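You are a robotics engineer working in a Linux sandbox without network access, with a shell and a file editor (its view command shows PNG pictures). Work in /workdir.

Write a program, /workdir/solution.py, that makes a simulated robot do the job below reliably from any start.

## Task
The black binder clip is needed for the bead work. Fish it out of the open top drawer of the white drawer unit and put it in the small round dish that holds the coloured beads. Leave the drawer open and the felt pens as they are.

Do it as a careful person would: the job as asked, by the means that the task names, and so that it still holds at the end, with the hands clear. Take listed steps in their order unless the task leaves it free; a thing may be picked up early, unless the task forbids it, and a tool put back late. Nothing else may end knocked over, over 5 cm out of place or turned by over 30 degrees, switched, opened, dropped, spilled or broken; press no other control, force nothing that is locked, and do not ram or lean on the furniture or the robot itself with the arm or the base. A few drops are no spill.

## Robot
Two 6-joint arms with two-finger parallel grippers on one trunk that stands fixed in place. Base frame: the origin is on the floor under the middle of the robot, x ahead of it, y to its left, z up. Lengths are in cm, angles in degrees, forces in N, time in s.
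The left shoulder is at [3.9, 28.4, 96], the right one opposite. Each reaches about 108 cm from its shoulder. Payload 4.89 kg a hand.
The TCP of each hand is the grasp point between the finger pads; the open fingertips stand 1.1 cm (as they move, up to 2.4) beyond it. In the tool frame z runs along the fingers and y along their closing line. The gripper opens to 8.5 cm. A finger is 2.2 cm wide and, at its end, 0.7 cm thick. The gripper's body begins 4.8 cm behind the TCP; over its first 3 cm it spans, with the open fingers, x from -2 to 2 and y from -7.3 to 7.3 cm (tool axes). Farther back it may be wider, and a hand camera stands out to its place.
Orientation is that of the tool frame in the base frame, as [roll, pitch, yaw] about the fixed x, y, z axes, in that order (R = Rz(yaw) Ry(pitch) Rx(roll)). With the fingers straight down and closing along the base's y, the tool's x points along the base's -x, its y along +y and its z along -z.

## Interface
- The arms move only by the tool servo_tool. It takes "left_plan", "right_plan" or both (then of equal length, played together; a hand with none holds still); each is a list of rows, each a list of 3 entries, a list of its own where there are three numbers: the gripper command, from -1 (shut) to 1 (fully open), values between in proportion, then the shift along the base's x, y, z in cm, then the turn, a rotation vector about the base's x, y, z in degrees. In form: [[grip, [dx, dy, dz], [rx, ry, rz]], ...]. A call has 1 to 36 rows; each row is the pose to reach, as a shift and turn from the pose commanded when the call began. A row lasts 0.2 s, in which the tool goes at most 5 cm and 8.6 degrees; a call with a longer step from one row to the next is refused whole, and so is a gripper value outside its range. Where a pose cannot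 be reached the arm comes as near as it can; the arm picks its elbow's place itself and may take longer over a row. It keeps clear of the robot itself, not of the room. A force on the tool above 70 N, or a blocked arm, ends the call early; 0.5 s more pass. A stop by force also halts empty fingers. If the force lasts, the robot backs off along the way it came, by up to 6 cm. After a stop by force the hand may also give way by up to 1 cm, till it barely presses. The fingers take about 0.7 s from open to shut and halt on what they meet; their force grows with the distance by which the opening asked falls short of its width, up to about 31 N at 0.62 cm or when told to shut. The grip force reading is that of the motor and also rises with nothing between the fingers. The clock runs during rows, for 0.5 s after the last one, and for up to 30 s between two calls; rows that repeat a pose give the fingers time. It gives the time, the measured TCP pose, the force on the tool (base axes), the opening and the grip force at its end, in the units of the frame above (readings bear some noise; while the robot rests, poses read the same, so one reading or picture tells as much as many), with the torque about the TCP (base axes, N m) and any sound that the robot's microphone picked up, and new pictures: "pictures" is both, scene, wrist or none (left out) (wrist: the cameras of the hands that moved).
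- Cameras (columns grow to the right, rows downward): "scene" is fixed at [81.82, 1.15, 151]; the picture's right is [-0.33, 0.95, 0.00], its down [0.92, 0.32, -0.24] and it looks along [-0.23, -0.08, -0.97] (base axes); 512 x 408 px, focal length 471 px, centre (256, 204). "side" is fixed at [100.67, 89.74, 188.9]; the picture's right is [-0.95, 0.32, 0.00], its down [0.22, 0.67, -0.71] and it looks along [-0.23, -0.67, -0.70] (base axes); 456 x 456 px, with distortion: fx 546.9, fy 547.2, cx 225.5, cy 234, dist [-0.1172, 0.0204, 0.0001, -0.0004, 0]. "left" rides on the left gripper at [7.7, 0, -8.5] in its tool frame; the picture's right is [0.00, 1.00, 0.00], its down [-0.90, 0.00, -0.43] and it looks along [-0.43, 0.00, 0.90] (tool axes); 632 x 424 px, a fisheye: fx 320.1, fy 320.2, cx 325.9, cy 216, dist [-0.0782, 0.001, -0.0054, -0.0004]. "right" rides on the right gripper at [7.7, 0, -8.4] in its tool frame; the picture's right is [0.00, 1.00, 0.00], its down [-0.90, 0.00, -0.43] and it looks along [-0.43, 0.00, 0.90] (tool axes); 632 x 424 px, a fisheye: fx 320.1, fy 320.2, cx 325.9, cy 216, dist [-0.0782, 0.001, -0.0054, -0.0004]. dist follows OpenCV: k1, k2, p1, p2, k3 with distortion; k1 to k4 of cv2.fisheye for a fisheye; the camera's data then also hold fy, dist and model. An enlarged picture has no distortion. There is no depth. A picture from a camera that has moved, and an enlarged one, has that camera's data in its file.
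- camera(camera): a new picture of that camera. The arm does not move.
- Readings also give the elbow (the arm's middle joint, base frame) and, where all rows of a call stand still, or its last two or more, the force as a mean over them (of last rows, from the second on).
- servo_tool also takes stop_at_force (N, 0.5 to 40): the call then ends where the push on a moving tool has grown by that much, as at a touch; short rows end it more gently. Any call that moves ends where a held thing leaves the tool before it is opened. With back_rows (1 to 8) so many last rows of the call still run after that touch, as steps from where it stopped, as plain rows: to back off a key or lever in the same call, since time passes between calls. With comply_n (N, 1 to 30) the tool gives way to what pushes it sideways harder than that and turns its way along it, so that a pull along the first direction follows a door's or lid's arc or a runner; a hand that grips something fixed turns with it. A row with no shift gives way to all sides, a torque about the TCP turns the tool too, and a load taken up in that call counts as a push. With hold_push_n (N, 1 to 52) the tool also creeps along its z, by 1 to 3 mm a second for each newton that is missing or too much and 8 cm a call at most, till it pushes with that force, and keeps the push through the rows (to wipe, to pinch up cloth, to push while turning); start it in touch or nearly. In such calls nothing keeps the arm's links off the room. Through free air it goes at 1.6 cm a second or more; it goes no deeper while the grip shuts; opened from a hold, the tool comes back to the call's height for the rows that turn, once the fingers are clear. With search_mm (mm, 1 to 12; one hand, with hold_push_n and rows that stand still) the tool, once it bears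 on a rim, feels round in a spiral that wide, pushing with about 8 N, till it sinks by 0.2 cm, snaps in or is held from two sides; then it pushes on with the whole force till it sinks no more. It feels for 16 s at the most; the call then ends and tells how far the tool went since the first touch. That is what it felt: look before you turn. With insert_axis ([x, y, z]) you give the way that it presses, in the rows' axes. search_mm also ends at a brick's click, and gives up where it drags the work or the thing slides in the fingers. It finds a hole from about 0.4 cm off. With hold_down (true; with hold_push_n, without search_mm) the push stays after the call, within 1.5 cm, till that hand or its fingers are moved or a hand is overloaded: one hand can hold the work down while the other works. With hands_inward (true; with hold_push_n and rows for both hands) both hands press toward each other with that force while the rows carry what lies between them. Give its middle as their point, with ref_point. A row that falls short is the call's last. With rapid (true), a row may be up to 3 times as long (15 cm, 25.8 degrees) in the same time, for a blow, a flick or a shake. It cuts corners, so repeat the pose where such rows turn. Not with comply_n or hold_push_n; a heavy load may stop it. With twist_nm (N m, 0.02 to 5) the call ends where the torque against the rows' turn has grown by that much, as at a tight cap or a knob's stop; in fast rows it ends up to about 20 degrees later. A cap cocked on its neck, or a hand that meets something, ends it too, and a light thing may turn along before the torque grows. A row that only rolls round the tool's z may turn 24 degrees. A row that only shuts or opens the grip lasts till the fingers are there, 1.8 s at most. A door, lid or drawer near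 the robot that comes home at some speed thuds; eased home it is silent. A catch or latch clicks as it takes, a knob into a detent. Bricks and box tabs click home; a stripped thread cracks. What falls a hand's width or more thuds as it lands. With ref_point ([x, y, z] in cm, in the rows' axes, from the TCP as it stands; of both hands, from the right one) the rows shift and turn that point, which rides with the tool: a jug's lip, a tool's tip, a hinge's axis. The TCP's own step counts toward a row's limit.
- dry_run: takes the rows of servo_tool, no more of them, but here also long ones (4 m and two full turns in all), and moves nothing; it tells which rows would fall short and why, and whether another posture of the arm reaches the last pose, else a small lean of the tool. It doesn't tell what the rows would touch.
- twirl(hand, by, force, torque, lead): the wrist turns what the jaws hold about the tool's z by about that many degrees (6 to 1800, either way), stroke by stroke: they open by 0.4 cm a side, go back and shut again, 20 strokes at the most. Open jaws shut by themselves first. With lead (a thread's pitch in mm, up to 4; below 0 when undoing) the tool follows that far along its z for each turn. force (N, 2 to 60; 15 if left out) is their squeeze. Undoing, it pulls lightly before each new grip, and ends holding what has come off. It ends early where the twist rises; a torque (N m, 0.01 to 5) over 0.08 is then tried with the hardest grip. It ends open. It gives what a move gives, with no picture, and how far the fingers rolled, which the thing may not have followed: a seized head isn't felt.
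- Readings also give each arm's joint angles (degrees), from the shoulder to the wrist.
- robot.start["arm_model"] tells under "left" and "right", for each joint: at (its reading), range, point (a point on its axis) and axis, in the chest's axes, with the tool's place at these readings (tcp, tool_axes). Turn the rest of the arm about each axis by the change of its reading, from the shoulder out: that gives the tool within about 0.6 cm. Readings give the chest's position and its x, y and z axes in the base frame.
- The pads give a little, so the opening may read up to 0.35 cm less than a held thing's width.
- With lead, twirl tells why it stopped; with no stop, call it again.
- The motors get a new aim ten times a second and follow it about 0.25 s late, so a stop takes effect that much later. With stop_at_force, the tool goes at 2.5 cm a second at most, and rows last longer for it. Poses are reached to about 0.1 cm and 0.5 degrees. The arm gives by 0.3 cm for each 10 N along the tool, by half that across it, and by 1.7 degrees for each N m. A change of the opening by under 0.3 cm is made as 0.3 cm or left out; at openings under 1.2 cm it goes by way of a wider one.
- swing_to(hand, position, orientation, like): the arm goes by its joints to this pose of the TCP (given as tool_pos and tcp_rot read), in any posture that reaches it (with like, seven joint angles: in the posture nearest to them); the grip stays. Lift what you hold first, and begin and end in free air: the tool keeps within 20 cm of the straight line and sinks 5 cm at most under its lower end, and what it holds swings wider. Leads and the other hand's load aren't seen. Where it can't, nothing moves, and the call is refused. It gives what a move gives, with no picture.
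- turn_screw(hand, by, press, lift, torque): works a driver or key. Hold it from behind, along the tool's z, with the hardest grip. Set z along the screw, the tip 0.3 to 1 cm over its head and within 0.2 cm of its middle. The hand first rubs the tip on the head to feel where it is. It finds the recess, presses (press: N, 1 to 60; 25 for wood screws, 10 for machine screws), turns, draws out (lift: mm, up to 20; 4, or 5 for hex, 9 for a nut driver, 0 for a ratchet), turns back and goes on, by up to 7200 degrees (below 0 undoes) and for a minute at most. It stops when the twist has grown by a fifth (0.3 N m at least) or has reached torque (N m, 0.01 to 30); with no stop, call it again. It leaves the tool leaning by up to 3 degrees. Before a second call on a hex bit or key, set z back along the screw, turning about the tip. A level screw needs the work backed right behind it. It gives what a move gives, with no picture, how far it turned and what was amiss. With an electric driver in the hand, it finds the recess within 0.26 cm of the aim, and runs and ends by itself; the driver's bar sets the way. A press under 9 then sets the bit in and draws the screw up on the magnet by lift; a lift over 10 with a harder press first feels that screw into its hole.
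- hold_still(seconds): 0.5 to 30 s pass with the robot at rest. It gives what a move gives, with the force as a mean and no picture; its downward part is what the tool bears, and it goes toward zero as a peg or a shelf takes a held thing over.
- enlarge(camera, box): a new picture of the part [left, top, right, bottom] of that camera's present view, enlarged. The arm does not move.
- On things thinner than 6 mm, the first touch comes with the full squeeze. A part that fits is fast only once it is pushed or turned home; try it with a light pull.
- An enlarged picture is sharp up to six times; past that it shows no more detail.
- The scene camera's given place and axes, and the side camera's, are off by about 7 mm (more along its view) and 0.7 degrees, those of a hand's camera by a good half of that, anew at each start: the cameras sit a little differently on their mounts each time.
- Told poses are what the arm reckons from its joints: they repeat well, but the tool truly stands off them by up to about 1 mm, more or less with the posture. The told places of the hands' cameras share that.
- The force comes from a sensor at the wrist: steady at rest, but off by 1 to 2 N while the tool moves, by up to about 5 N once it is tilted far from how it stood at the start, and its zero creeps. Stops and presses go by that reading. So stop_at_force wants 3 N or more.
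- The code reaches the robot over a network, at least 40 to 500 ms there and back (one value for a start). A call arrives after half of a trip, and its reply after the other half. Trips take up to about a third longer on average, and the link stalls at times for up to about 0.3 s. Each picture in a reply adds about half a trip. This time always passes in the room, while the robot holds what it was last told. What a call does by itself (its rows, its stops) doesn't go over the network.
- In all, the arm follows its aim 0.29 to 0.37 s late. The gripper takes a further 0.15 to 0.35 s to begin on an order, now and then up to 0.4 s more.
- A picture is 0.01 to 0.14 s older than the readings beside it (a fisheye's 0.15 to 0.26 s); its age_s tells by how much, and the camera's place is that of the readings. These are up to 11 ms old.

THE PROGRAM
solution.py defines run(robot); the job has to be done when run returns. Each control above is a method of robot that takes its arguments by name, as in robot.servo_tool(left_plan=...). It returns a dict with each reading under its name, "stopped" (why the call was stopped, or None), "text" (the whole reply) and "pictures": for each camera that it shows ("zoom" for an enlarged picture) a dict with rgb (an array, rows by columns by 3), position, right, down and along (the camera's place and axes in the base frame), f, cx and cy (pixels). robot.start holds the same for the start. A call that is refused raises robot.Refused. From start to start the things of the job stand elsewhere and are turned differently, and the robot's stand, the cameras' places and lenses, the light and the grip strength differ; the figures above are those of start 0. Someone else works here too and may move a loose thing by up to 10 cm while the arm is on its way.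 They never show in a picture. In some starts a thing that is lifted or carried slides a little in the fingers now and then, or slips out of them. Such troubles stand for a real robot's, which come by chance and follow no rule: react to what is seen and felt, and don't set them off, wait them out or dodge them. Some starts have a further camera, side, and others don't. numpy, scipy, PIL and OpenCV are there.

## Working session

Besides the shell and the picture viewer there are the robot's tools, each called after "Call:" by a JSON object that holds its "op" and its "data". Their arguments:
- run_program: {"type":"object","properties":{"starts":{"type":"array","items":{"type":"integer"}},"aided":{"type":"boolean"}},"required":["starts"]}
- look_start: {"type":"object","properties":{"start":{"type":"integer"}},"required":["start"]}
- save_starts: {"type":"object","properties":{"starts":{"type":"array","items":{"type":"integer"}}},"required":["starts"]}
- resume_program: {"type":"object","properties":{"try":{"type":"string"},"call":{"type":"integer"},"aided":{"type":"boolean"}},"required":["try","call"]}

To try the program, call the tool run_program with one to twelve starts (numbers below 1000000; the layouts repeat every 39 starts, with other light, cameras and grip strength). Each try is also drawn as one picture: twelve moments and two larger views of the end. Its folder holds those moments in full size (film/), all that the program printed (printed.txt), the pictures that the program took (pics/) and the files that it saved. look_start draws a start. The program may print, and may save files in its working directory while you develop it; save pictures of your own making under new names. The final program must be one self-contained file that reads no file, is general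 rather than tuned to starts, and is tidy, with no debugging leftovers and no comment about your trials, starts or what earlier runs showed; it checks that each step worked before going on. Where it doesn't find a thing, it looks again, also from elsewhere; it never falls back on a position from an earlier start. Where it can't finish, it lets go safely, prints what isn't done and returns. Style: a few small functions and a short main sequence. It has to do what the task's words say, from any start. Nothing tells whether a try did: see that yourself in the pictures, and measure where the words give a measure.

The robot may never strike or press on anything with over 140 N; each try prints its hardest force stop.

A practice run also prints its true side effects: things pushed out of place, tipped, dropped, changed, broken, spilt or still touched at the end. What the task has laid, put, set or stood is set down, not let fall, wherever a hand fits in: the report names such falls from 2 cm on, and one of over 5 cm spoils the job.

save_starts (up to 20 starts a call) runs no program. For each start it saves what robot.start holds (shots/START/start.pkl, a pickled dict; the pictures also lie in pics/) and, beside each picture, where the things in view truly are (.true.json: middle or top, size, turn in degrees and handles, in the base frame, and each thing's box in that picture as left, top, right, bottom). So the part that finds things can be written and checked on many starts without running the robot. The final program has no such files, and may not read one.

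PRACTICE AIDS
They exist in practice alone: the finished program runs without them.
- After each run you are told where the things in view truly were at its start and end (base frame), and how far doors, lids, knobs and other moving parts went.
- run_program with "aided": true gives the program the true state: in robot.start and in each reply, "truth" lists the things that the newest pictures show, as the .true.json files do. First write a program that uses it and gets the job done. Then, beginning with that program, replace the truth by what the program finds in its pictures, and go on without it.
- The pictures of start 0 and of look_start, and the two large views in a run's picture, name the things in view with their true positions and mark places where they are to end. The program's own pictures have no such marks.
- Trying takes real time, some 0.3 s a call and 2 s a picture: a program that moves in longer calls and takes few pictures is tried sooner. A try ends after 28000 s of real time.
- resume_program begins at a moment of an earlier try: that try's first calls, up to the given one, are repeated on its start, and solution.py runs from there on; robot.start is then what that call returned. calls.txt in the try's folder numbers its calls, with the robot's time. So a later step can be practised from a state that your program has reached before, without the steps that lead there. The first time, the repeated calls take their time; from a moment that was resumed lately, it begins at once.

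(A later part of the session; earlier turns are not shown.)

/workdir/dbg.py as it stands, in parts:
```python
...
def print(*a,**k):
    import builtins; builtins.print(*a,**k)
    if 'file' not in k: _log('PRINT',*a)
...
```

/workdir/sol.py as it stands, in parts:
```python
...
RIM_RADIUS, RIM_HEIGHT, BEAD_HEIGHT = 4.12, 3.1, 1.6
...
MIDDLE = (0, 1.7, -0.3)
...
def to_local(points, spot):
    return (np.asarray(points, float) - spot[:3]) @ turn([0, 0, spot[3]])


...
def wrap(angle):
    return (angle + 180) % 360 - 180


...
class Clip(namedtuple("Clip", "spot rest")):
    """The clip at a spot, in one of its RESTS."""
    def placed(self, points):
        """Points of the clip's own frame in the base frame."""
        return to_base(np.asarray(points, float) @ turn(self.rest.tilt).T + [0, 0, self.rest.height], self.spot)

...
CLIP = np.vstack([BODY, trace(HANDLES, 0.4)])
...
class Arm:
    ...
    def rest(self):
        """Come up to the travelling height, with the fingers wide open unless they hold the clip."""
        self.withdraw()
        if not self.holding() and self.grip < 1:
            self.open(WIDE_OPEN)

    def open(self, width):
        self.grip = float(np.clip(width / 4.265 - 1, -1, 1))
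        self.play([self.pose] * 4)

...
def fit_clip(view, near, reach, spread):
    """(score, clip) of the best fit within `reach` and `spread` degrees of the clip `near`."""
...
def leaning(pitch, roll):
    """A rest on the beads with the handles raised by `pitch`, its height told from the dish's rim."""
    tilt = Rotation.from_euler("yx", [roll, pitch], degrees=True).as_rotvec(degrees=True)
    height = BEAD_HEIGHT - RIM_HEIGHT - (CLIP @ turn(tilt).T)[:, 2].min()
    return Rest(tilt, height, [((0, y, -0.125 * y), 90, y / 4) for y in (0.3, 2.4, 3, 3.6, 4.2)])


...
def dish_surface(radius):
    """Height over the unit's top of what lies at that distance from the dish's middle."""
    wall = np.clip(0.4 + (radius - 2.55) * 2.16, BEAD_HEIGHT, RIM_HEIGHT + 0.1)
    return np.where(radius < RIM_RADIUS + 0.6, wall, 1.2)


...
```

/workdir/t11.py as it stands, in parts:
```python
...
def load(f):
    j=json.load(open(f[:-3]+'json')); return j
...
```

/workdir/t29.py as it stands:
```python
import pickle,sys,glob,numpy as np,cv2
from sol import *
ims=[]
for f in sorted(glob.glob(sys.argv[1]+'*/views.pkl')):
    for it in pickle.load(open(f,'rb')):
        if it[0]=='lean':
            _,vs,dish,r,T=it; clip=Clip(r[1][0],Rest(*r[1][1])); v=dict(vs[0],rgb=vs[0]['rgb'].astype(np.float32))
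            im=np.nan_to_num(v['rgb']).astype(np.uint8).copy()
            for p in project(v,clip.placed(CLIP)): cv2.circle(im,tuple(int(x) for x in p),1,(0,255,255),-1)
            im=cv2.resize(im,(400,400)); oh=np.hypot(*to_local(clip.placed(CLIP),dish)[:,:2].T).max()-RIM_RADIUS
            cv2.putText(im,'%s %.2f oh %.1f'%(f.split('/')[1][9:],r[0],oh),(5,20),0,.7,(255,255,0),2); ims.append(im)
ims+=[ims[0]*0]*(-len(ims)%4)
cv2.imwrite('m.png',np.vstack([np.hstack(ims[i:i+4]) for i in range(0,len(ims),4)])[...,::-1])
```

Call:
{"op": "run_program", "data": {"starts": [0,1,5,9,14,20,24,33], "aided": true}}

```text
start 0: the program ran to its end; ended at 94 s after 71 calls; force stops 0; side effects: none; picture: runs/030_start0/film.png
truly, at the start (base frame, cm): binder clip middle [65.2, -8.3, 49.9], turned 129.0 degrees; bead dish top [90.9, -9.4, 60.4], turned -84.0 degrees; eraser middle [90.0, 44.0, 75.6], turned -60.0 degrees; purple felt pen middle [63.8, 10.3, 49.5], turned -168.0 degrees; orange felt pen middle [60.8, 10.3, 49.5], turned -168.0 degrees; teal felt pen middle [66.8, 10.3, 49.5], turned -168.0 degrees; pink felt pen middle [57.8, 10.3, 49.5], turned -168.0 degrees; brown felt pen middle [69.8, 10.3, 49.5], turned -168.0 degrees; top drawer unit drawer middle [70.8, 5.0, 50.3], slid to 30.0 (shut 0.0, open 45.5); purple felt pen cap middle [63.9, 5.5, 49.5], turned -170.0 degrees; orange felt pen cap middle [60.9, 5.5, 49.5], turned -170.0 degrees; teal felt pen cap middle [66.9, 5.5, 49.5], turned -170.0 degrees; pink felt pen cap middle [57.9, 5.5, 49.5], turned -170.0 degrees
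truly, at the end (base frame, cm): binder clip middle [91.0, -10.3, 62.9], turned -145.0 degrees; bead dish top [90.9, -9.4, 60.4], turned -84.0 degrees; bead dish middle [90.9, -9.4, 61.6], turned -84.0 degrees; wooden bead middle [90.2, -9.4, 61.0], turned -65.0 degrees; wooden bead middle [92.4, -8.3, 61.0], turned -70.0 degrees; wooden bead middle [88.8, -9.5, 61.0], turned -62.0 degrees; wooden bead middle [91.2, -7.5, 61.0], turned -85.0 degrees; wooden bead middle [89.6, -8.0, 61.0], turned -86.0 degrees; cover of the winter sticker book middle [98.0, 14.0, 61.0], turned to -0.0 degrees (shut 0.0, open 183.0); winter sticker book middle [98.0, 14.0, 60.5], turned -86.0 degrees; brown washi tape middle [124.0, -4.0, 60.7], turned -31.0 degrees; white washi tape middle [122.0, 3.0, 60.7], turned -50.0 degrees; top drawer unit drawer middle [70.8, 5.0, 50.3], slid to 30.0 (shut 0.0, open 45.5); brown felt pen cap middle [69.9, 5.5, 49.5], turned -170.0 degrees; orange washi tape middle [124.0, 10.0, 60.7], turned -43.0 degrees; scrap of backing paper middle [76.0, 72.0, 75.1], its own corners [[74.4, 74.5, 75.2], [73.1, 72.7, 75.2], [77.6, 69.5, 75.3], [78.9, 71.3, 75.3]], 100% lying open
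truly, parts that move: top drawer unit drawer slides from 0 (shut) to 455 (open) mm: 300 at the start, 300 to 300 on the way, 300 at the end; cover of the winter sticker book turns from 0 (shut) to 183 (open) degrees: -0 at the start, -0 to -0 on the way, -0 at the end
Setback: the fingers did not get hold of the clip.

start 1: the program ran to its end; ended at 78 s after 51 calls; force stops 0; side effects: none; picture: runs/030_start1/film.png
truly, at the start (base frame, cm): binder clip middle [76.2, 3.0, 49.9], turned 165.0 degrees; bead dish top [100.5, -12.6, 60.4], turned -3.0 degrees; eraser middle [90.0, 44.0, 75.6], turned -60.0 degrees; orange felt pen middle [60.8, 10.3, 49.5], turned -168.0 degrees; pink felt pen middle [57.8, 10.3, 49.5], turned -168.0 degrees; purple felt pen middle [63.8, 10.3, 49.5], turned -168.0 degrees; teal felt pen middle [66.8, 10.3, 49.5], turned -168.0 degrees; brown felt pen middle [69.8, 10.3, 49.5], turned -168.0 degrees
truly, at the end (base frame, cm): binder clip middle [100.0, -12.0, 63.4], turned -28.0 degrees; bead dish top [100.5, -12.6, 60.4], turned -3.0 degrees; wooden bead middle [100.8, -14.2, 61.0], turned -4.0 degrees; wooden bead middle [99.3, -13.6, 61.0], turned -3.0 degrees; wooden bead middle [102.2, -13.9, 61.0], turned -32.0 degrees; bead dish middle [100.5, -12.6, 61.6], turned -3.0 degrees; wooden bead middle [98.6, -12.3, 61.0], turned -5.0 degrees; wooden bead middle [102.7, -12.6, 61.0], turned -32.0 degrees; brown washi tape middle [124.0, -4.0, 60.7], turned -31.0 degrees; white washi tape middle [122.0, 3.0, 60.7], turned -50.0 degrees; cover of the winter sticker book middle [98.0, 14.0, 61.0], turned to -0.0 degrees (shut 0.0, open 183.0); winter sticker book middle [98.0, 14.0, 60.5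], turned -86.0 degrees; orange washi tape middle [124.0, 10.0, 60.7], turned -43.0 degrees; scrap of backing paper middle [76.0, 72.0, 75.1], its own corners [[74.4, 74.5, 75.2], [73.1, 72.7, 75.2], [77.6, 69.5, 75.3], [78.9, 71.3, 75.3]], 100% lying open; scrap of backing paper middle [73.5, 76.5, 75.1], its own corners [[71.5, 78.1, 75.2], [72.4, 74.2, 75.2], [75.5, 74.9, 75.1], [74.7, 78.8, 75.1]], 100% lying open
truly, parts that move: top drawer unit drawer slides from 0 (shut) to 455 (open) mm: 300 at the start, 300 to 300 on the way, 300 at the end; cover of the winter sticker book turns from 0 (shut) to 183 (open) degrees: -0 at the start, -0 to -0 on the way, -0 at the end; middle drawer unit drawer slides from 0 (shut) to 455 (open) mm: 0 at the start, 0 to 0 on the way, 0 at the end; pedal bin lid turns from 0 (shut) to 94 (open) degrees: -0 at the start, -0 to -0 on the way, -0 at the end

start 5: the program ran to its end; ended at 72 s after 61 calls; force stops 0; side effects: none; picture: runs/030_start5/film.png
truly, at the start (base frame, cm): binder clip middle [77.3, -8.3, 49.9], turned -143.0 degrees; bead dish top [94.5, -8.2, 60.4], turned 153.0 degrees; orange felt pen middle [65.8, 10.3, 49.5], turned -168.0 degrees; purple felt pen middle [68.8, 10.3, 49.5], turned -168.0 degrees; pink felt pen middle [62.8, 10.3, 49.5], turned -168.0 degrees; teal felt pen middle [71.8, 10.3, 49.5], turned -168.0 degrees; brown felt pen middle [74.8, 10.3, 49.5], turned -168.0 degrees; orange felt pen cap middle [65.9, 5.5, 49.5], turned -170.0 degrees; purple felt pen cap middle [68.9, 5.5, 49.5], turned -170.0 degrees; pink felt pen cap middle [62.9, 5.5, 49.5], turned -170.0 degrees; teal felt pen cap middle [71.9, 5.5, 49.5], turned -170.0 degrees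; eraser middle [95.0, 44.0, 75.6], turned -60.0 degrees; top drawer unit drawer middle [75.8, 5.0, 50.3], slid to 30.0 (shut 0.0, open 45.5); brown felt pen cap middle [74.9, 5.5, 49.5], turned -170.0 degrees; cover of the winter sticker book middle [103.0, 14.0, 61.0], turned to -0.0 degrees (shut 0.0, open 183.0); winter sticker book middle [103.0, 14.0, 60.5], turned -86.0 degrees
truly, at the end (base frame, cm): binder clip middle [94.6, -8.2, 62.3], turned -78.0 degrees; bead dish top [94.5, -8.2, 60.4], turned 153.0 degrees; wooden bead middle [95.2, -9.6, 61.0], turned 153.0 degrees; bead dish middle [94.5, -8.2, 61.6], turned 153.0 degrees; wooden bead middle [93.4, -9.3, 61.0], turned 153.0 degrees; wooden bead middle [96.0, -7.9, 61.0], turned 153.0 degrees; wooden bead middle [93.1, -7.5, 61.0], turned 153.0 degrees; wooden bead middle [94.7, -6.7, 61.0], turned 153.0 degrees; cover of the winter sticker book middle [103.0, 14.0, 61.0], turned to -0.0 degrees (shut 0.0, open 183.0); winter sticker book middle [103.0, 14.0, 60.5], turned -86.0 degrees; brown washi tape middle [129.0, -4.0, 60.7], turned -31.0 degrees; white washi tape middle [127.0, 3.0, 60.7], turned -50.0 degrees; top drawer unit drawer middle [75.8, 5.0, 50.3], slid to 30.0 (shut 0.0, open 45.5); brown felt pen cap middle [74.9, 5.5, 49.5], turned -170.0 degrees; scrap of backing paper middle [81.0, 72.0, 75.1], its own corners [[79.4, 74.5, 75.2], [78.1, 72.7, 75.2], [82.6, 69.5, 75.3], [83.9, 71.3, 75.3]], 100% lying open; teal felt pen cap middle [71.9, 5.5, 49.5], turned -170.0 degrees
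truly, parts that move: top drawer unit drawer slides from 0 (shut) to 455 (open) mm: 300 at the start, 300 to 300 on the way, 300 at the end; cover of the winter sticker book turns from 0 (shut) to 183 (open) degrees: -0 at the start, -0 to -0 on the way, -0 at the end
Setback: the hand did not get to its goal.

start 9: the program ran to its end; ended at 114 s after 85 calls; force stops 0; side effects: none; picture: runs/030_start9/film.png
truly, at the start (base frame, cm): binder clip middle [68.9, -9.5, 49.9], turned -158.0 degrees; bead dish top [80.9, -12.7, 60.4], turned 28.0 degrees; eraser middle [85.0, 39.0, 75.6], turned -60.0 degrees; wooden bead middle [80.2, -14.1, 61.0], turned 28.0 degrees; wooden bead middle [82.0, -13.8, 61.0], turned 28.0 degrees; wooden bead middle [79.4, -12.5, 61.0], turned 28.0 degrees; bead dish middle [80.9, -12.7, 61.6], turned 28.0 degrees; wooden bead middle [82.3, -12.0, 61.0], turned 28.0 degrees; wooden bead middle [80.6, -11.2, 61.0], turned 28.0 degrees; orange felt pen middle [55.8, 5.3, 49.5], turned -168.0 degrees; purple felt pen middle [58.8, 5.3, 49.5], turned -168.0 degrees
truly, at the end (base frame, cm): binder clip middle [80.8, -12.6, 62.4], turned -66.0 degrees; bead dish top [80.9, -12.7, 60.4], turned 28.0 degrees; bead dish middle [80.9, -12.7, 61.6], turned 28.0 degrees; wooden bead middle [82.3, -11.1, 61.0], turned 7.0 degrees; wooden bead middle [80.8, -12.5, 61.0], turned 22.0 degrees; wooden bead middle [79.4, -13.2, 61.0], turned 27.0 degrees; wooden bead middle [80.6, -11.1, 61.0], turned 25.0 degrees; wooden bead middle [79.1, -11.7, 61.0], turned 14.0 degrees; cover of the winter sticker book middle [93.0, 9.0, 61.0], turned to -0.0 degrees (shut 0.0, open 183.0); winter sticker book middle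 [93.0, 9.0, 60.5], turned -86.0 degrees; brown washi tape middle [119.0, -9.0, 60.7], turned -31.0 degrees; white washi tape middle [117.0, -2.0, 60.7], turned -50.0 degrees; top drawer unit drawer middle [65.8, 0.0, 50.3], slid to 30.0 (shut 0.0, open 45.5); brown felt pen cap middle [64.9, 0.5, 49.5], turned -170.0 degrees; orange washi tape middle [119.0, 5.0, 60.7], turned -43.0 degrees; teal felt pen cap middle [61.9, 0.5, 49.5], turned -170.0 degrees
truly, parts that move: top drawer unit drawer slides from 0 (shut) to 455 (open) mm: 300 at the start, 300 to 300 on the way, 300 at the end; cover of the winter sticker book turns from 0 (shut) to 183 (open) degrees: -0 at the start, -0 to -0 on the way, -0 at the end
Setback: the clip hung over the rim of the dish.

start 14: the program ran to its end; ended at 66 s after 50 calls; force stops 0; side effects: none; picture: runs/030_start14/film.png
truly, at the start (base frame, cm): binder clip middle [63.7, -9.2, 49.9], turned 76.0 degrees; bead dish top [87.0, -0.4, 60.4], turned 145.0 degrees; eraser middle [90.0, 44.0, 75.6], turned -60.0 degrees; orange felt pen middle [60.8, 10.3, 49.5], turned -168.0 degrees; pink felt pen middle [57.8, 10.3, 49.5], turned -168.0 degrees; purple felt pen middle [63.8, 10.3, 49.5], turned -168.0 degrees; teal felt pen middle [66.8, 10.3, 49.5], turned -168.0 degrees; brown felt pen middle [69.8, 10.3, 49.5], turned -168.0 degrees; orange felt pen cap middle [60.9, 5.5, 49.5], turned -170.0 degrees; pink felt pen cap middle [57.9, 5.5, 49.5], turned -170.0 degrees; purple felt pen cap middle [63.9, 5.5, 49.5], turned -170.0 degrees; teal felt pen cap middle [66.9, 5.5, 49.5], turned -170.0 degrees; top drawer unit drawer middle [70.8, 5.0, 50.3], slid to 30.0 (shut 0.0,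 open 45.5); brown felt pen cap middle [69.9, 5.5, 49.5], turned -170.0 degrees; wooden bead middle [85.7, 0.5, 61.0], turned 145.0 degrees; wooden bead middle [85.8, -1.4, 61.0], turned 145.0 degrees
truly, at the end (base frame, cm): binder clip middle [86.1, -1.1, 62.9], turned 121.0 degrees; bead dish top [87.0, -0.4, 60.4], turned 145.0 degrees; wooden bead middle [88.3, -2.1, 61.0], turned 137.0 degrees; bead dish middle [87.0, -0.4, 61.6], turned 145.0 degrees; wooden bead middle [87.7, -0.7, 61.0], turned 158.0 degrees; wooden bead middle [89.1, -0.1, 61.0], turned 144.0 degrees; wooden bead middle [86.8, 0.5, 61.0], turned 158.0 degrees; wooden bead middle [88.4, 1.2, 61.0], turned 161.0 degrees; cover of the winter sticker book middle [98.0, 14.0, 61.0], turned to -0.0 degrees (shut 0.0, open 183.0); winter sticker book middle [98.0, 14.0, 60.5], turned -86.0 degrees; top drawer unit drawer middle [70.8, 5.0, 50.3], slid to 30.0 (shut 0.0, open 45.5); white washi tape middle [122.0, 3.0, 60.7], turned -50.0 degrees; brown felt pen cap middle [69.9, 5.5, 49.5], turned -170.0 degrees; brown washi tape middle [124.0, -4.0, 60.7], turned -31.0 degrees; teal felt pen cap middle [66.9, 5.5, 49.5], turned -170.0 degrees; brown felt pen middle [69.8, 10.3, 49.5], turned -168.0 degrees
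truly, parts that move: top drawer unit drawer slides from 0 (shut) to 455 (open) mm: 300 at the start, 300 to 300 on the way, 300 at the end; cover of the winter sticker book turns from 0 (shut) to 183 (open) degrees: -0 at the start, -0 to -0 on the way, -0 at the end

start 20: the program ran to its end; ended at 137 s after 105 calls; force stops 0; side effects: none; picture: runs/030_start20/film.png
truly, at the start (base frame, cm): binder clip middle [68.0, -6.0, 49.9], turned 103.0 degrees; bead dish top [81.6, -2.5, 60.4], turned 120.0 degrees; eraser middle [85.0, 44.0, 75.6], turned -60.0 degrees; sticky notes middle [96.0, 43.0, 75.5], turned -82.0 degrees; cover of the winter sticker book middle [93.0, 14.0, 61.0], turned to -0.0 degrees (shut 0.0, open 183.0); winter sticker book middle [93.0, 14.0, 60.5], turned -86.0 degrees; planner cover middle [90.0, 58.4, 76.6], turned to -0.0 degrees (shut 0.0, open 178.0); disc-bound planner middle [90.0, 59.3, 76.0], turned -90.0 degrees; wooden bead middle [80.8, -1.2, 61.0], turned 120.0 degrees; brown felt pen middle [64.8, 10.3, 49.5], turned -168.0 degrees; wooden bead middle [82.6, -1.3, 61.0], turned 120.0 degrees; teal felt pen middle [61.8, 10.3, 49.5], turned -168.0 degrees; wooden bead middle [80.1, -2.8, 61.0], turned 120.0 degrees; bead dish middle [81.6, -2.5, 61.6], turned 120.0 degrees; purple felt pen middle [58.8, 10.3, 49.5], turned -168.0 degrees; wooden bead middle [83.0, -3.1, 61.0], turned 120.0 degrees
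truly, at the end (base frame, cm): binder clip middle [81.6, -2.4, 62.2], turned 122.0 degrees; bead dish top [81.6, -2.5, 60.4], turned 120.0 degrees; wooden bead middle [83.0, -3.1, 61.0], turned 120.0 degrees; wooden bead middle [81.8, -3.9, 61.0], turned 121.0 degrees; bead dish middle [81.6, -2.5, 61.6], turned 120.0 degrees; wooden bead middle [82.6, -1.4, 61.0], turned 120.0 degrees; wooden bead middle [81.2, -2.4, 61.0], turned 126.0 degrees; wooden bead middle [80.9, -0.9, 61.0], turned 124.0 degrees; cover of the winter sticker book middle [93.0, 14.0, 61.0], turned to -0.0 degrees (shut 0.0, open 183.0); winter sticker book middle [93.0, 14.0, 60.5], turned -86.0 degrees; white washi tape middle [117.0, 3.0, 60.7], turned -50.0 degrees; brown washi tape middle [119.0, -4.0, 60.7], turned -31.0 degrees; top drawer unit drawer middle [65.8, 5.0, 50.3], slid to 30.0 (shut 0.0, open 45.5); orange washi tape middle [119.0, 10.0, 60.7], turned -43.0 degrees; brown felt pen cap middle [64.9, 5.5, 49.5], turned -170.0 degrees; purple washi tape middle [117.0, 17.0, 60.7], turned -87.0 degrees
truly, parts that move: cover of the winter sticker book turns from 0 (shut) to 183 (open) degrees: -0 at the start, -0 to -0 on the way, -0 at the end; planner cover turns from 0 (shut) to 178 (open) degrees: -0 at the start, -0 to -0 on the way, -0 at the end; top drawer unit drawer slides from 0 (shut) to 455 (open) mm: 300 at the start, 300 to 300 on the way, 300 at the end
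Setback: the fingers did not get hold of the clip.
Setback: the clip hung over the rim of the dish.

start 24: the program ran to its end; ended at 84 s after 67 calls; force stops 0; side effects: none; picture: runs/030_start24/film.png
truly, at the start (base frame, cm): binder clip middle [57.5, -4.6, 49.9], turned -63.0 degrees; bead dish top [87.0, -4.6, 60.4], turned -115.0 degrees; eraser middle [90.0, 44.0, 75.6], turned -60.0 degrees; sticky notes middle [101.0, 43.0, 75.5], turned -82.0 degrees; brown felt pen middle [69.8, 10.3, 49.5], turned -168.0 degrees; teal felt pen middle [66.8, 10.3, 49.5], turned -168.0 degrees; purple felt pen middle [63.8, 10.3, 49.5], turned -168.0 degrees; cover of the winter sticker book middle [98.0, 14.0, 61.0], turned to -0.0 degrees (shut 0.0, open 183.0); orange felt pen middle [60.8, 10.3, 49.5], turned -168.0 degrees; winter sticker book middle [98.0, 14.0, 60.5], turned -86.0 degrees; pink felt pen middle [57.8, 10.3, 49.5], turned -168.0 degrees; top drawer unit drawer middle [70.8, 5.0, 50.3], slid to 30.0 (shut 0.0, open 45.5); wooden bead middle [86.7, -3.1, 61.0], turned -115.0 degrees; wooden bead middle [85.5, -4.4, 61.0], turned -115.0 degrees; planner cover middle [95.0, 58.4, 76.6], turned to -0.0 degrees (shut 0.0, open 178.0); teal felt pen cap middle [66.9, 5.5, 49.5], turned -170.0 degrees
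truly, at the end (base frame, cm): binder clip middle [86.8, -5.1, 62.3], turned -144.0 degrees; bead dish top [87.0, -4.6, 60.4], turned -115.0 degrees; wooden bead middle [88.1, -5.7, 61.0], turned -115.0 degrees; wooden bead middle [86.4, -6.0, 61.0], turned -115.0 degrees; bead dish middle [87.0, -4.6, 61.6], turned -115.0 degrees; wooden bead middle [88.3, -3.9, 61.0], turned -115.0 degrees; wooden bead middle [85.5, -4.4, 61.0], turned -115.0 degrees; wooden bead middle [86.7, -3.1, 61.0], turned -115.0 degrees; cover of the winter sticker book middle [98.0, 14.0, 61.0], turned to -0.0 degrees (shut 0.0, open 183.0); winter sticker book middle [98.0, 14.0, 60.5], turned -86.0 degrees; top drawer unit drawer middle [70.8, 5.0, 50.3], slid to 30.0 (shut 0.0, open 45.5); white washi tape middle [122.0, 3.0, 60.7], turned -50.0 degrees; brown washi tape middle [124.0, -4.0, 60.7], turned -31.0 degrees; brown felt pen cap middle [69.9, 5.5, 49.5], turned -170.0 degrees; teal felt pen cap middle [66.9, 5.5, 49.5], turned -170.0 degrees; brown felt pen middle [69.8, 10.3, 49.5], turned -168.0 degrees
truly, parts that move: cover of the winter sticker book turns from 0 (shut) to 183 (open) degrees: -0 at the start, -0 to -0 on the way, -0 at the end; top drawer unit drawer slides from 0 (shut) to 455 (open) mm: 300 at the start, 300 to 300 on the way, 300 at the end; planner cover turns from 0 (shut) to 178 (open) degrees: -0 at the start, -0 to -0 on the way, -0 at the end
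Setback: the hand did not get to its goal.

start 33: the program ran to its end; ended at 119 s after 92 calls; force stops 0; side effects: none; picture: runs/030_start33/film.png
truly, at the start (base frame, cm): binder clip middle [83.7, -1.0, 49.9], turned -43.0 degrees; bead dish top [93.6, -5.1, 60.4], turned -76.0 degrees; eraser middle [95.0, 44.0, 75.6], turned -60.0 degrees
truly, at the end (base frame, cm): binder clip middle [96.1, -3.8, 63.0], turned -68.0 degrees; bead dish top [93.6, -5.1, 60.4], turned -77.0 degrees; wooden bead middle [93.7, -6.9, 61.0], turned -65.0 degrees; bead dish middle [93.6, -5.1, 61.6], turned -77.0 degrees; wooden bead middle [91.7, -6.1, 61.0], turned -58.0 degrees; wooden bead middle [92.9, -5.2, 61.0], turned -49.0 degrees; wooden bead middle [91.5, -4.5, 61.0], turned -87.0 degrees; wooden bead middle [92.6, -3.5, 61.0], turned -64.0 degrees; cover of the winter sticker book middle [103.0, 14.0, 61.0], turned to -0.0 degrees (shut 0.0, open 183.0); winter sticker book middle [103.0, 14.0, 60.5], turned -86.0 degrees; top drawer unit drawer middle [75.8, 5.0, 50.3], slid to 30.0 (shut 0.0, open 45.5); brown washi tape middle [129.0, -4.0, 60.7], turned -31.0 degrees; brown felt pen cap middle [74.9, 5.5, 49.5], turned -170.0 degrees; white washi tape middle [127.0, 3.0, 60.7], turned -50.0 degrees; teal felt pen cap middle [71.9, 5.5, 49.5], turned -170.0 degrees; brown felt pen middle [74.8, 10.3, 49.5], turned -168.0 degrees
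truly, parts that move: top drawer unit drawer slides from 0 (shut) to 455 (open) mm: 300 at the start, 300 to 300 on the way, 300 at the end; cover of the winter sticker book turns from 0 (shut) to 183 (open) degrees: -0 at the start, -0 to -0 on the way, -0 at the end
Setback: stopped in row 7 (right hand): the held thing left the tool; the commanded pose is now the measured one.
Setback: the fingers did not get hold of the clip.
```

```bash
cd /workdir; for s in 0 1 5 9 14 20 24 33; do echo "== $s"; sed -n '/^HARNESS\|^plan_release/,$p' runs/030_start$s/dbg.txt | grep "^LEAN\|^PRINT\|^clip_in\|^plan_grasp\|^HARN" | cut -c1-170; done; rm -f m.png; python t29.py runs/030
```

```text
== 0
HARNESS drop r 2.87
clip_in_dish True 12.39 4.9s
LEAN 0.5 tilt [90.0, 0.0, 0.0] yaw 35.0 mid [0.55, -1.4, 4.02] | true [0.26, -0.8, 2.9] -145.0 97
== 1
HARNESS drop r 2.33
clip_in_dish True 14.57 6.6s
LEAN 0.45 tilt [47.0, 81.0, 47.0] yaw 60.0 mid [0.13, 1.54, 3.23] | true [-0.74, 0.57, 3.4] -28.0 96
== 5
PRINT Setback: the hand did not get to its goal.
clip_in_dish True 13.92 2.6s
LEAN 0.75 tilt [0.0, 0.0, 0.0] yaw -78.0 mid [-0.01, -0.16, 2.8] | true [-0.12, -0.15, 2.3] -78.0 1
== 9
HARNESS drop r 2.86
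clip_in_dish True 12.4 4.3s
LEAN 0.5 tilt [30.0, 0.0, 0.0] yaw -147.0 mid [0.68, -2.2, 3.99] | true [0.93, -2.61, 2.9] -148.0 48
plan_grasp [82.26, -15.98, 65.68] h -57 p 0 r 0 w 1.3 op 2.5 gap 3.27 c 1.01 5.4s
PRINT Setback: the clip hung over the rim of the dish.
clip_in_dish True 13.09 2.8s
LEAN 0.72 tilt [0.0, 0.0, 0.0] yaw -66.0 mid [-0.01, 0.23, 2.54] | true [-0.12, 0.09, 2.4] -66.0 4
== 14
HARNESS drop r 3.0
clip_in_dish True 14.53 4.3s
LEAN 0.46 tilt [90.0, 0.0, 0.0] yaw 131.0 mid [-0.92, -0.55, 2.84] | true [-0.78, -0.76, 2.9] 121.0 97
== 20
HARNESS drop r 2.73
clip_in_dish True 6.93 4.3s
LEAN 0.5 tilt [60.0, 0.0, 0.0] yaw 110.0 mid [-2.94, -1.25, 3.27] | true [-2.76, -1.09, 3.1] 113.0 55
plan_grasp [77.37, -4.32, 65.68] h 380 p 0 r 0 w 1.3 op 2.5 gap 3.27 c 0.93 4.1s
PRINT Setback: the clip hung over the rim of the dish.
clip_in_dish True 13.53 2.8s
LEAN 0.71 tilt [0.0, 0.0, 0.0] yaw 121.0 mid [0.02, 0.02, 2.43] | true [0.09, 0.16, 2.2] 122.0 3
== 24
PRINT Setback: the hand did not get to its goal.
clip_in_dish True 7.81 4.4s
LEAN 0.68 tilt [0.0, 0.0, 0.0] yaw -147.0 mid [-0.14, -0.43, 2.47] | true [-0.25, -0.44, 2.3] -144.0 2
== 33
HARNESS drop r 2.92
clip_in_dish True 16.64 2.8s
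LEAN 0.49 tilt [0.0, 0.0, 0.0] yaw 117.0 mid [-0.05, 0.14, 1.7] | true [2.58, 1.34, 3.0] -68.0 49
```

View /workdir/m.png

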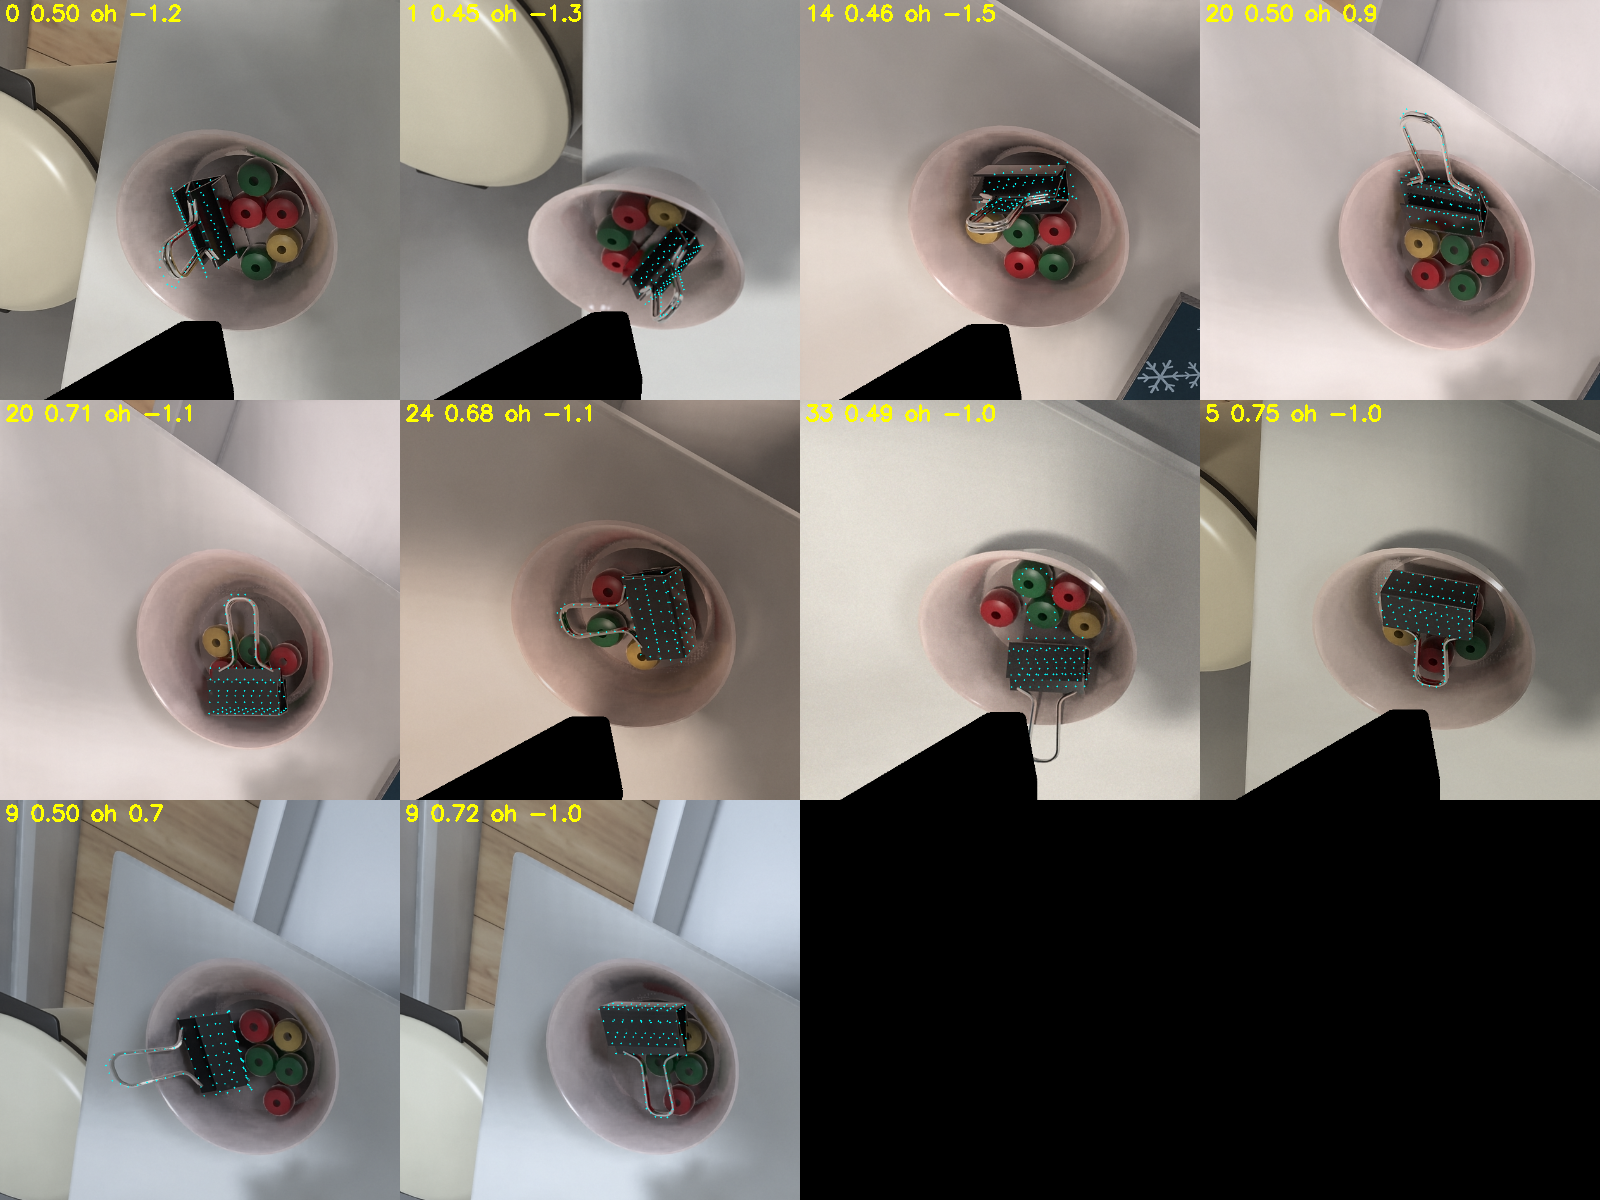

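```bash
cd /workdir; for s in 0 20 33; do echo "== $s"; grep -B12 -A1 "^PRINT Setback: the fingers did not" runs/030_start$s/dbg.txt | cut -c1-230; done; for s in 5 24; do echo "== $s"; grep -B5 "^PRINT Setback: the hand did not" runs/030_start$s/dbg.txt | cut -c1-260; done
```

```text
== 0
fit_clip 0.38999998569488525 [96,0,0] [66.0, -7.92, 49.0, -52.0] | true [66.54, -7.22, 49.9] 129.0 0 0.1s
fit_clip 0.4099999964237213 [0,90,0] [65.5, -5.52, 49.0, -141.0] | true [66.54, -7.22, 49.9] 129.0 0 0.1s
   dry right hand would fall short: row 4, 5 (row 4: joint 3 at its end (1 is at the shoulder); short by 2.3 cm and 1
plan_grasp [67.32, -6.59, 51.9] h 400 p 26 r 4 w 3.29 op 4.49 gap 1.27 c 1.83 5.7s
   mv t 24.8 [72.7, -0.44, 68.47] w 8.53 F [0.2, -0.8, 0.3] 
   mv t 26.7 [69.13, -4.59, 57.32] w 8.53 F [0.3, -0.7, 0.6] 
fit_clip 0.8799999952316284 [0,0,0] [66.35, -7.32, 49.0, 131.0] | true [66.54, -7.22, 49.9] 129.0 0 0.1s
   mv t 29.2 [69.13, -4.59, 57.33] w 4.52 F [0.7, -0.6, 0.3] 
   mv t 30.7 [68.07, -5.44, 54.52] w 4.52 F [0.7, 0.3, 0.3] 
   mv t 32.8 [67.13, -6.41, 51.97] w 4.52 F [0.3, -0.7, 1.4] 
   mv t 34.9 [67.14, -6.4, 51.98] w 0.0 F [0.4, -0.4, 1.0] 
   mv t 37.1 [67.14, -6.4, 51.98] w 4.52 F [-0.1, -0.5, 1.1] 
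PRINT Setback: the fingers did not get hold of the clip.
   mv t 40.0 [72.5, -0.18, 68.46] w 4.52 F [0.5, -0.9, -0.2] 
== 20
fit_clip 0.6700000166893005 [0,0,0] [69.54, -5.64, 49.0, 103.0] | true [69.68, -5.61, 49.9] 103.0 0 0.3s
fit_clip 0.38999998569488525 [96,0,0] [70.14, -5.84, 49.0, 105.0] | true [69.68, -5.61, 49.9] 103.0 0 0.3s
fit_clip 0.23999999463558197 [0,90,0] [69.04, -5.94, 49.0, 97.0] | true [69.68, -5.61, 49.9] 103.0 0 0.2s
plan_grasp [69.7, -5.47, 51.66] h 373 p 0 r 4 w 3.3 op 4.5 gap 0.72 c 2.74 2.9s
   mv t 25.5 [69.49, -4.31, 68.44] w 8.51 F [0.4, -0.2, 0.5] 
   mv t 27.6 [69.57, -5.02, 57.65] w 8.51 F [-0.1, 0.0, 0.4] 
fit_clip 0.8500000238418579 [0,0,0] [69.64, -5.59, 49.0, 102.0] | true [69.68, -5.61, 49.9] 103.0 0 0.1s
   mv t 30.1 [69.58, -5.01, 57.67] w 4.51 F [0.0, 0.1, 0.5] 
   mv t 31.7 [69.81, -5.32, 54.66] w 4.51 F [0.2, -0.6, 0.4] 
   mv t 33.9 [69.77, -5.32, 51.66] w 4.51 F [0.3, -0.1, 0.5] 
   mv t 36.3 [69.77, -5.32, 51.66] w 0.0 F [0.3, -0.3, 0.3] 
   mv t 38.5 [69.77, -5.32, 51.66] w 4.48 F [0.2, -0.2, 0.3] 
PRINT Setback: the fingers did not get hold of the clip.
   mv t 41.4 [69.63, -4.14, 68.5] w 4.48 F [0.3, -0.2, -0.1] 
== 33
fit_clip 0.7799999713897705 [0,0,0] [79.42, -4.31, 49.0, -77.0] | true [79.52, -4.16, 49.9] -78.0 0 0.1s
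fit_clip 0.3400000035762787 [96,0,0] [80.17, -4.31, 49.0, 107.0] | true [79.52, -4.16, 49.9] -78.0 0 0.1s
fit_clip 0.27000001072883606 [0,90,0] [79.17, -4.81, 49.0, 28.0] | true [79.52, -4.16, 49.9] -78.0 0 0.1s
plan_grasp [79.72, -4.24, 51.49] h 13 p 0 r 0 w 3.2 op 4.4 gap 1.6 c 0.05 3.3s
   mv t 57.2 [79.7, -4.2, 68.53] w 8.52 F [-0.4, 0.2, 0.1] 
   mv t 59.1 [79.73, -4.23, 57.44] w 8.52 F [-0.3, -0.3, -0.1] 
fit_clip 0.7799999713897705 [0,0,0] [79.62, -4.16, 49.0, -77.0] | true [79.52, -4.16, 49.9] -78.0 0 0.0s
   mv t 61.6 [79.73, -4.23, 57.46] w 4.36 F [-0.1, -0.4, 0.2] 
   mv t 62.9 [79.89, -4.08, 54.48] w 4.36 F [-0.3, -0.1, 0.0] 
   mv t 65.0 [79.96, -4.09, 51.66] w 4.36 F [0.9, 0.1, 2.7] 
   mv t 67.1 [79.97, -4.07, 51.65] w 0.0 F [0.5, -0.7, 3.4] 
   mv t 69.2 [79.94, -4.1, 51.47] w 4.36 F [-1.3, 0.2, 0.1] 
PRINT Setback: the fingers did not get hold of the clip.
   mv t 71.9 [79.93, -4.13, 68.52] w 4.36 F [0.1, -0.2, 0.1] 
== 5
   mv t 34.3 [76.28, -6.86, 51.71] w 3.18 F [0.0, -0.7, -0.2] 
   mv t 37.0 [72.93, -2.45, 68.5] w 3.18 F [-0.2, -0.9, -1.2] 
plan_release [93.74, -7.59, 64.85] -29.15 [-8.69, 4.96] 1.6s
   mv t 40.1 [94.53, -7.68, 68.47] w 3.18 F [-0.6, 0.0, -0.8] 
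   mv t 41.0 [94.73, -7.79, 68.53] w 3.18 F [-0.1, -0.2, 0.1] 
PRINT Setback: the hand did not get to its goal.
== 24
   mv t 38.4 [57.13, -4.72, 51.71] w 3.2 F [-1.9, -0.8, 0.0] 
   mv t 41.2 [62.0, -2.15, 68.46] w 3.2 F [-1.3, -0.4, -1.0] 
plan_release [86.77, -4.56, 64.31] 104.78 [-5.29, 19.29] 1.9s
   mv t 45.8 [86.05, -0.15, 68.47] w 3.2 F [-0.6, -0.8, 0.9] 
   mv t 46.7 [86.13, -0.14, 68.55] w 3.2 F [-0.8, -0.5, -0.2] 
PRINT Setback: the hand did not get to its goal.
```

```bash
cd /workdir; for s in 0 20 33; do echo "== $s"; sed -n '/^PRINT Setback: the fingers did not/,$p' runs/030_start$s/dbg.txt | grep -m1 "^fit_clip" | cut -c1-230; done
```

```text
== 0
fit_clip 0.8399999737739563 [0,0,0] [58.13, -2.52, 49.0, 130.0] | true [58.14, -2.32, 49.9] 129.0 0 0.1s
== 20
fit_clip 0.800000011920929 [0,0,0] [63.91, -6.34, 49.0, 104.0] | true [63.98, -6.31, 49.9] 103.0 0 0.1s
== 33
fit_clip 0.800000011920929 [0,0,0] [84.72, -1.86, 49.0, -78.0] | true [84.82, -1.76, 49.9] -78.0 0 0.2s
```

```bash
cd /workdir; export OMP_NUM_THREADS=1; cat > t30.py <<'EOF'
import pickle,sys,glob,time,numpy as np,cv2
from sol import *
from multiprocessing import Pool
D=[]
for f in sorted(glob.glob('runs/0[23]*/views.pkl')):
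    if int(f[5:8])<27: continue
    for it in pickle.load(open(f,'rb')):
        if it[0]=='lean' and len(it[1])==2: D.append((f[5:-10],it[1],it[2],it[4]['binder clip']))
def cands(d):
    name,vs,dish,t=d; vs=[dict(v,rgb=v['rgb'].astype(np.float32)) for v in vs]; out=[]
    for order in (0,1):
      views=vs[::-1] if order else vs; eyes=[v['position'] for v in views]
      for pitch,roll,yaw in product(range(-15,106,15),(-25,0,25,90),(0,90,180,270)):
        first,clip=fit_clip(views[0],Clip(dish+[0,0,RIM_HEIGHT,yaw],leaning(pitch,roll)),3.5,45)
        second,other=fit_clip(views[1],clip,1.2,5)
        rays=np.array([eyes[0]-clip.placed(MIDDLE),other.placed(MIDDLE)-eyes[1]]); apart=other.placed(MIDDLE)-clip.placed(MIDDLE)
        parts=np.linalg.lstsq(rays.T,apart,rcond=None)[0]; x,y,z=parts[0]*rays[0]
        c=Clip(clip.spot+[x,y,0,0],clip.rest._replace(height=clip.rest.height+z))
        P=to_local(c.placed(CLIP),dish); r=np.hypot(*P[:,:2].T)
        out.append((order,pitch,roll,yaw,first,second,np.linalg.norm(apart-parts@rays),z,r.max()-RIM_RADIUS,*(c.placed([0,1.72,0])-np.array(t['centre'])),wrap(c.spot[3]-t['yaw']),(P[:,2]-dish_surface(r)).min()))
    return name,np.array(t['centre'])-dish[:3],t['tilt'],np.array(out)
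if __name__=='__main__':
    print(len(D)); R=Pool(2).map(cands,D,1); pickle.dump(R,open('lean.pkl','wb'))
EOF
time timeout 570 python t30.py
```

```text
45
real	9m30.019s
user	0m0.626s
sys	0m1.336s
```

```bash
cd /workdir; ps -eo pid,etime,cmd | grep "t30.py" | grep -v grep; ls -la lean.pkl 2>&1; export OMP_NUM_THREADS=1; cat > t31.py <<'EOF'
import time,t30
t=time.time(); r=t30.cands(t30.D[0]); print(time.time()-t, r[3].shape)
EOF
timeout 300 python t31.py
```

```text
ls: cannot access 'lean.pkl': No such file or directory
27.04995608329773 (288, 14)
```

```bash
cd /workdir; export OMP_NUM_THREADS=1; time python t30.py
```

```text
45
Still running in the background as job /tmp/bash_jobs.1000/8e4c128ffa78 (pid 8673).
```

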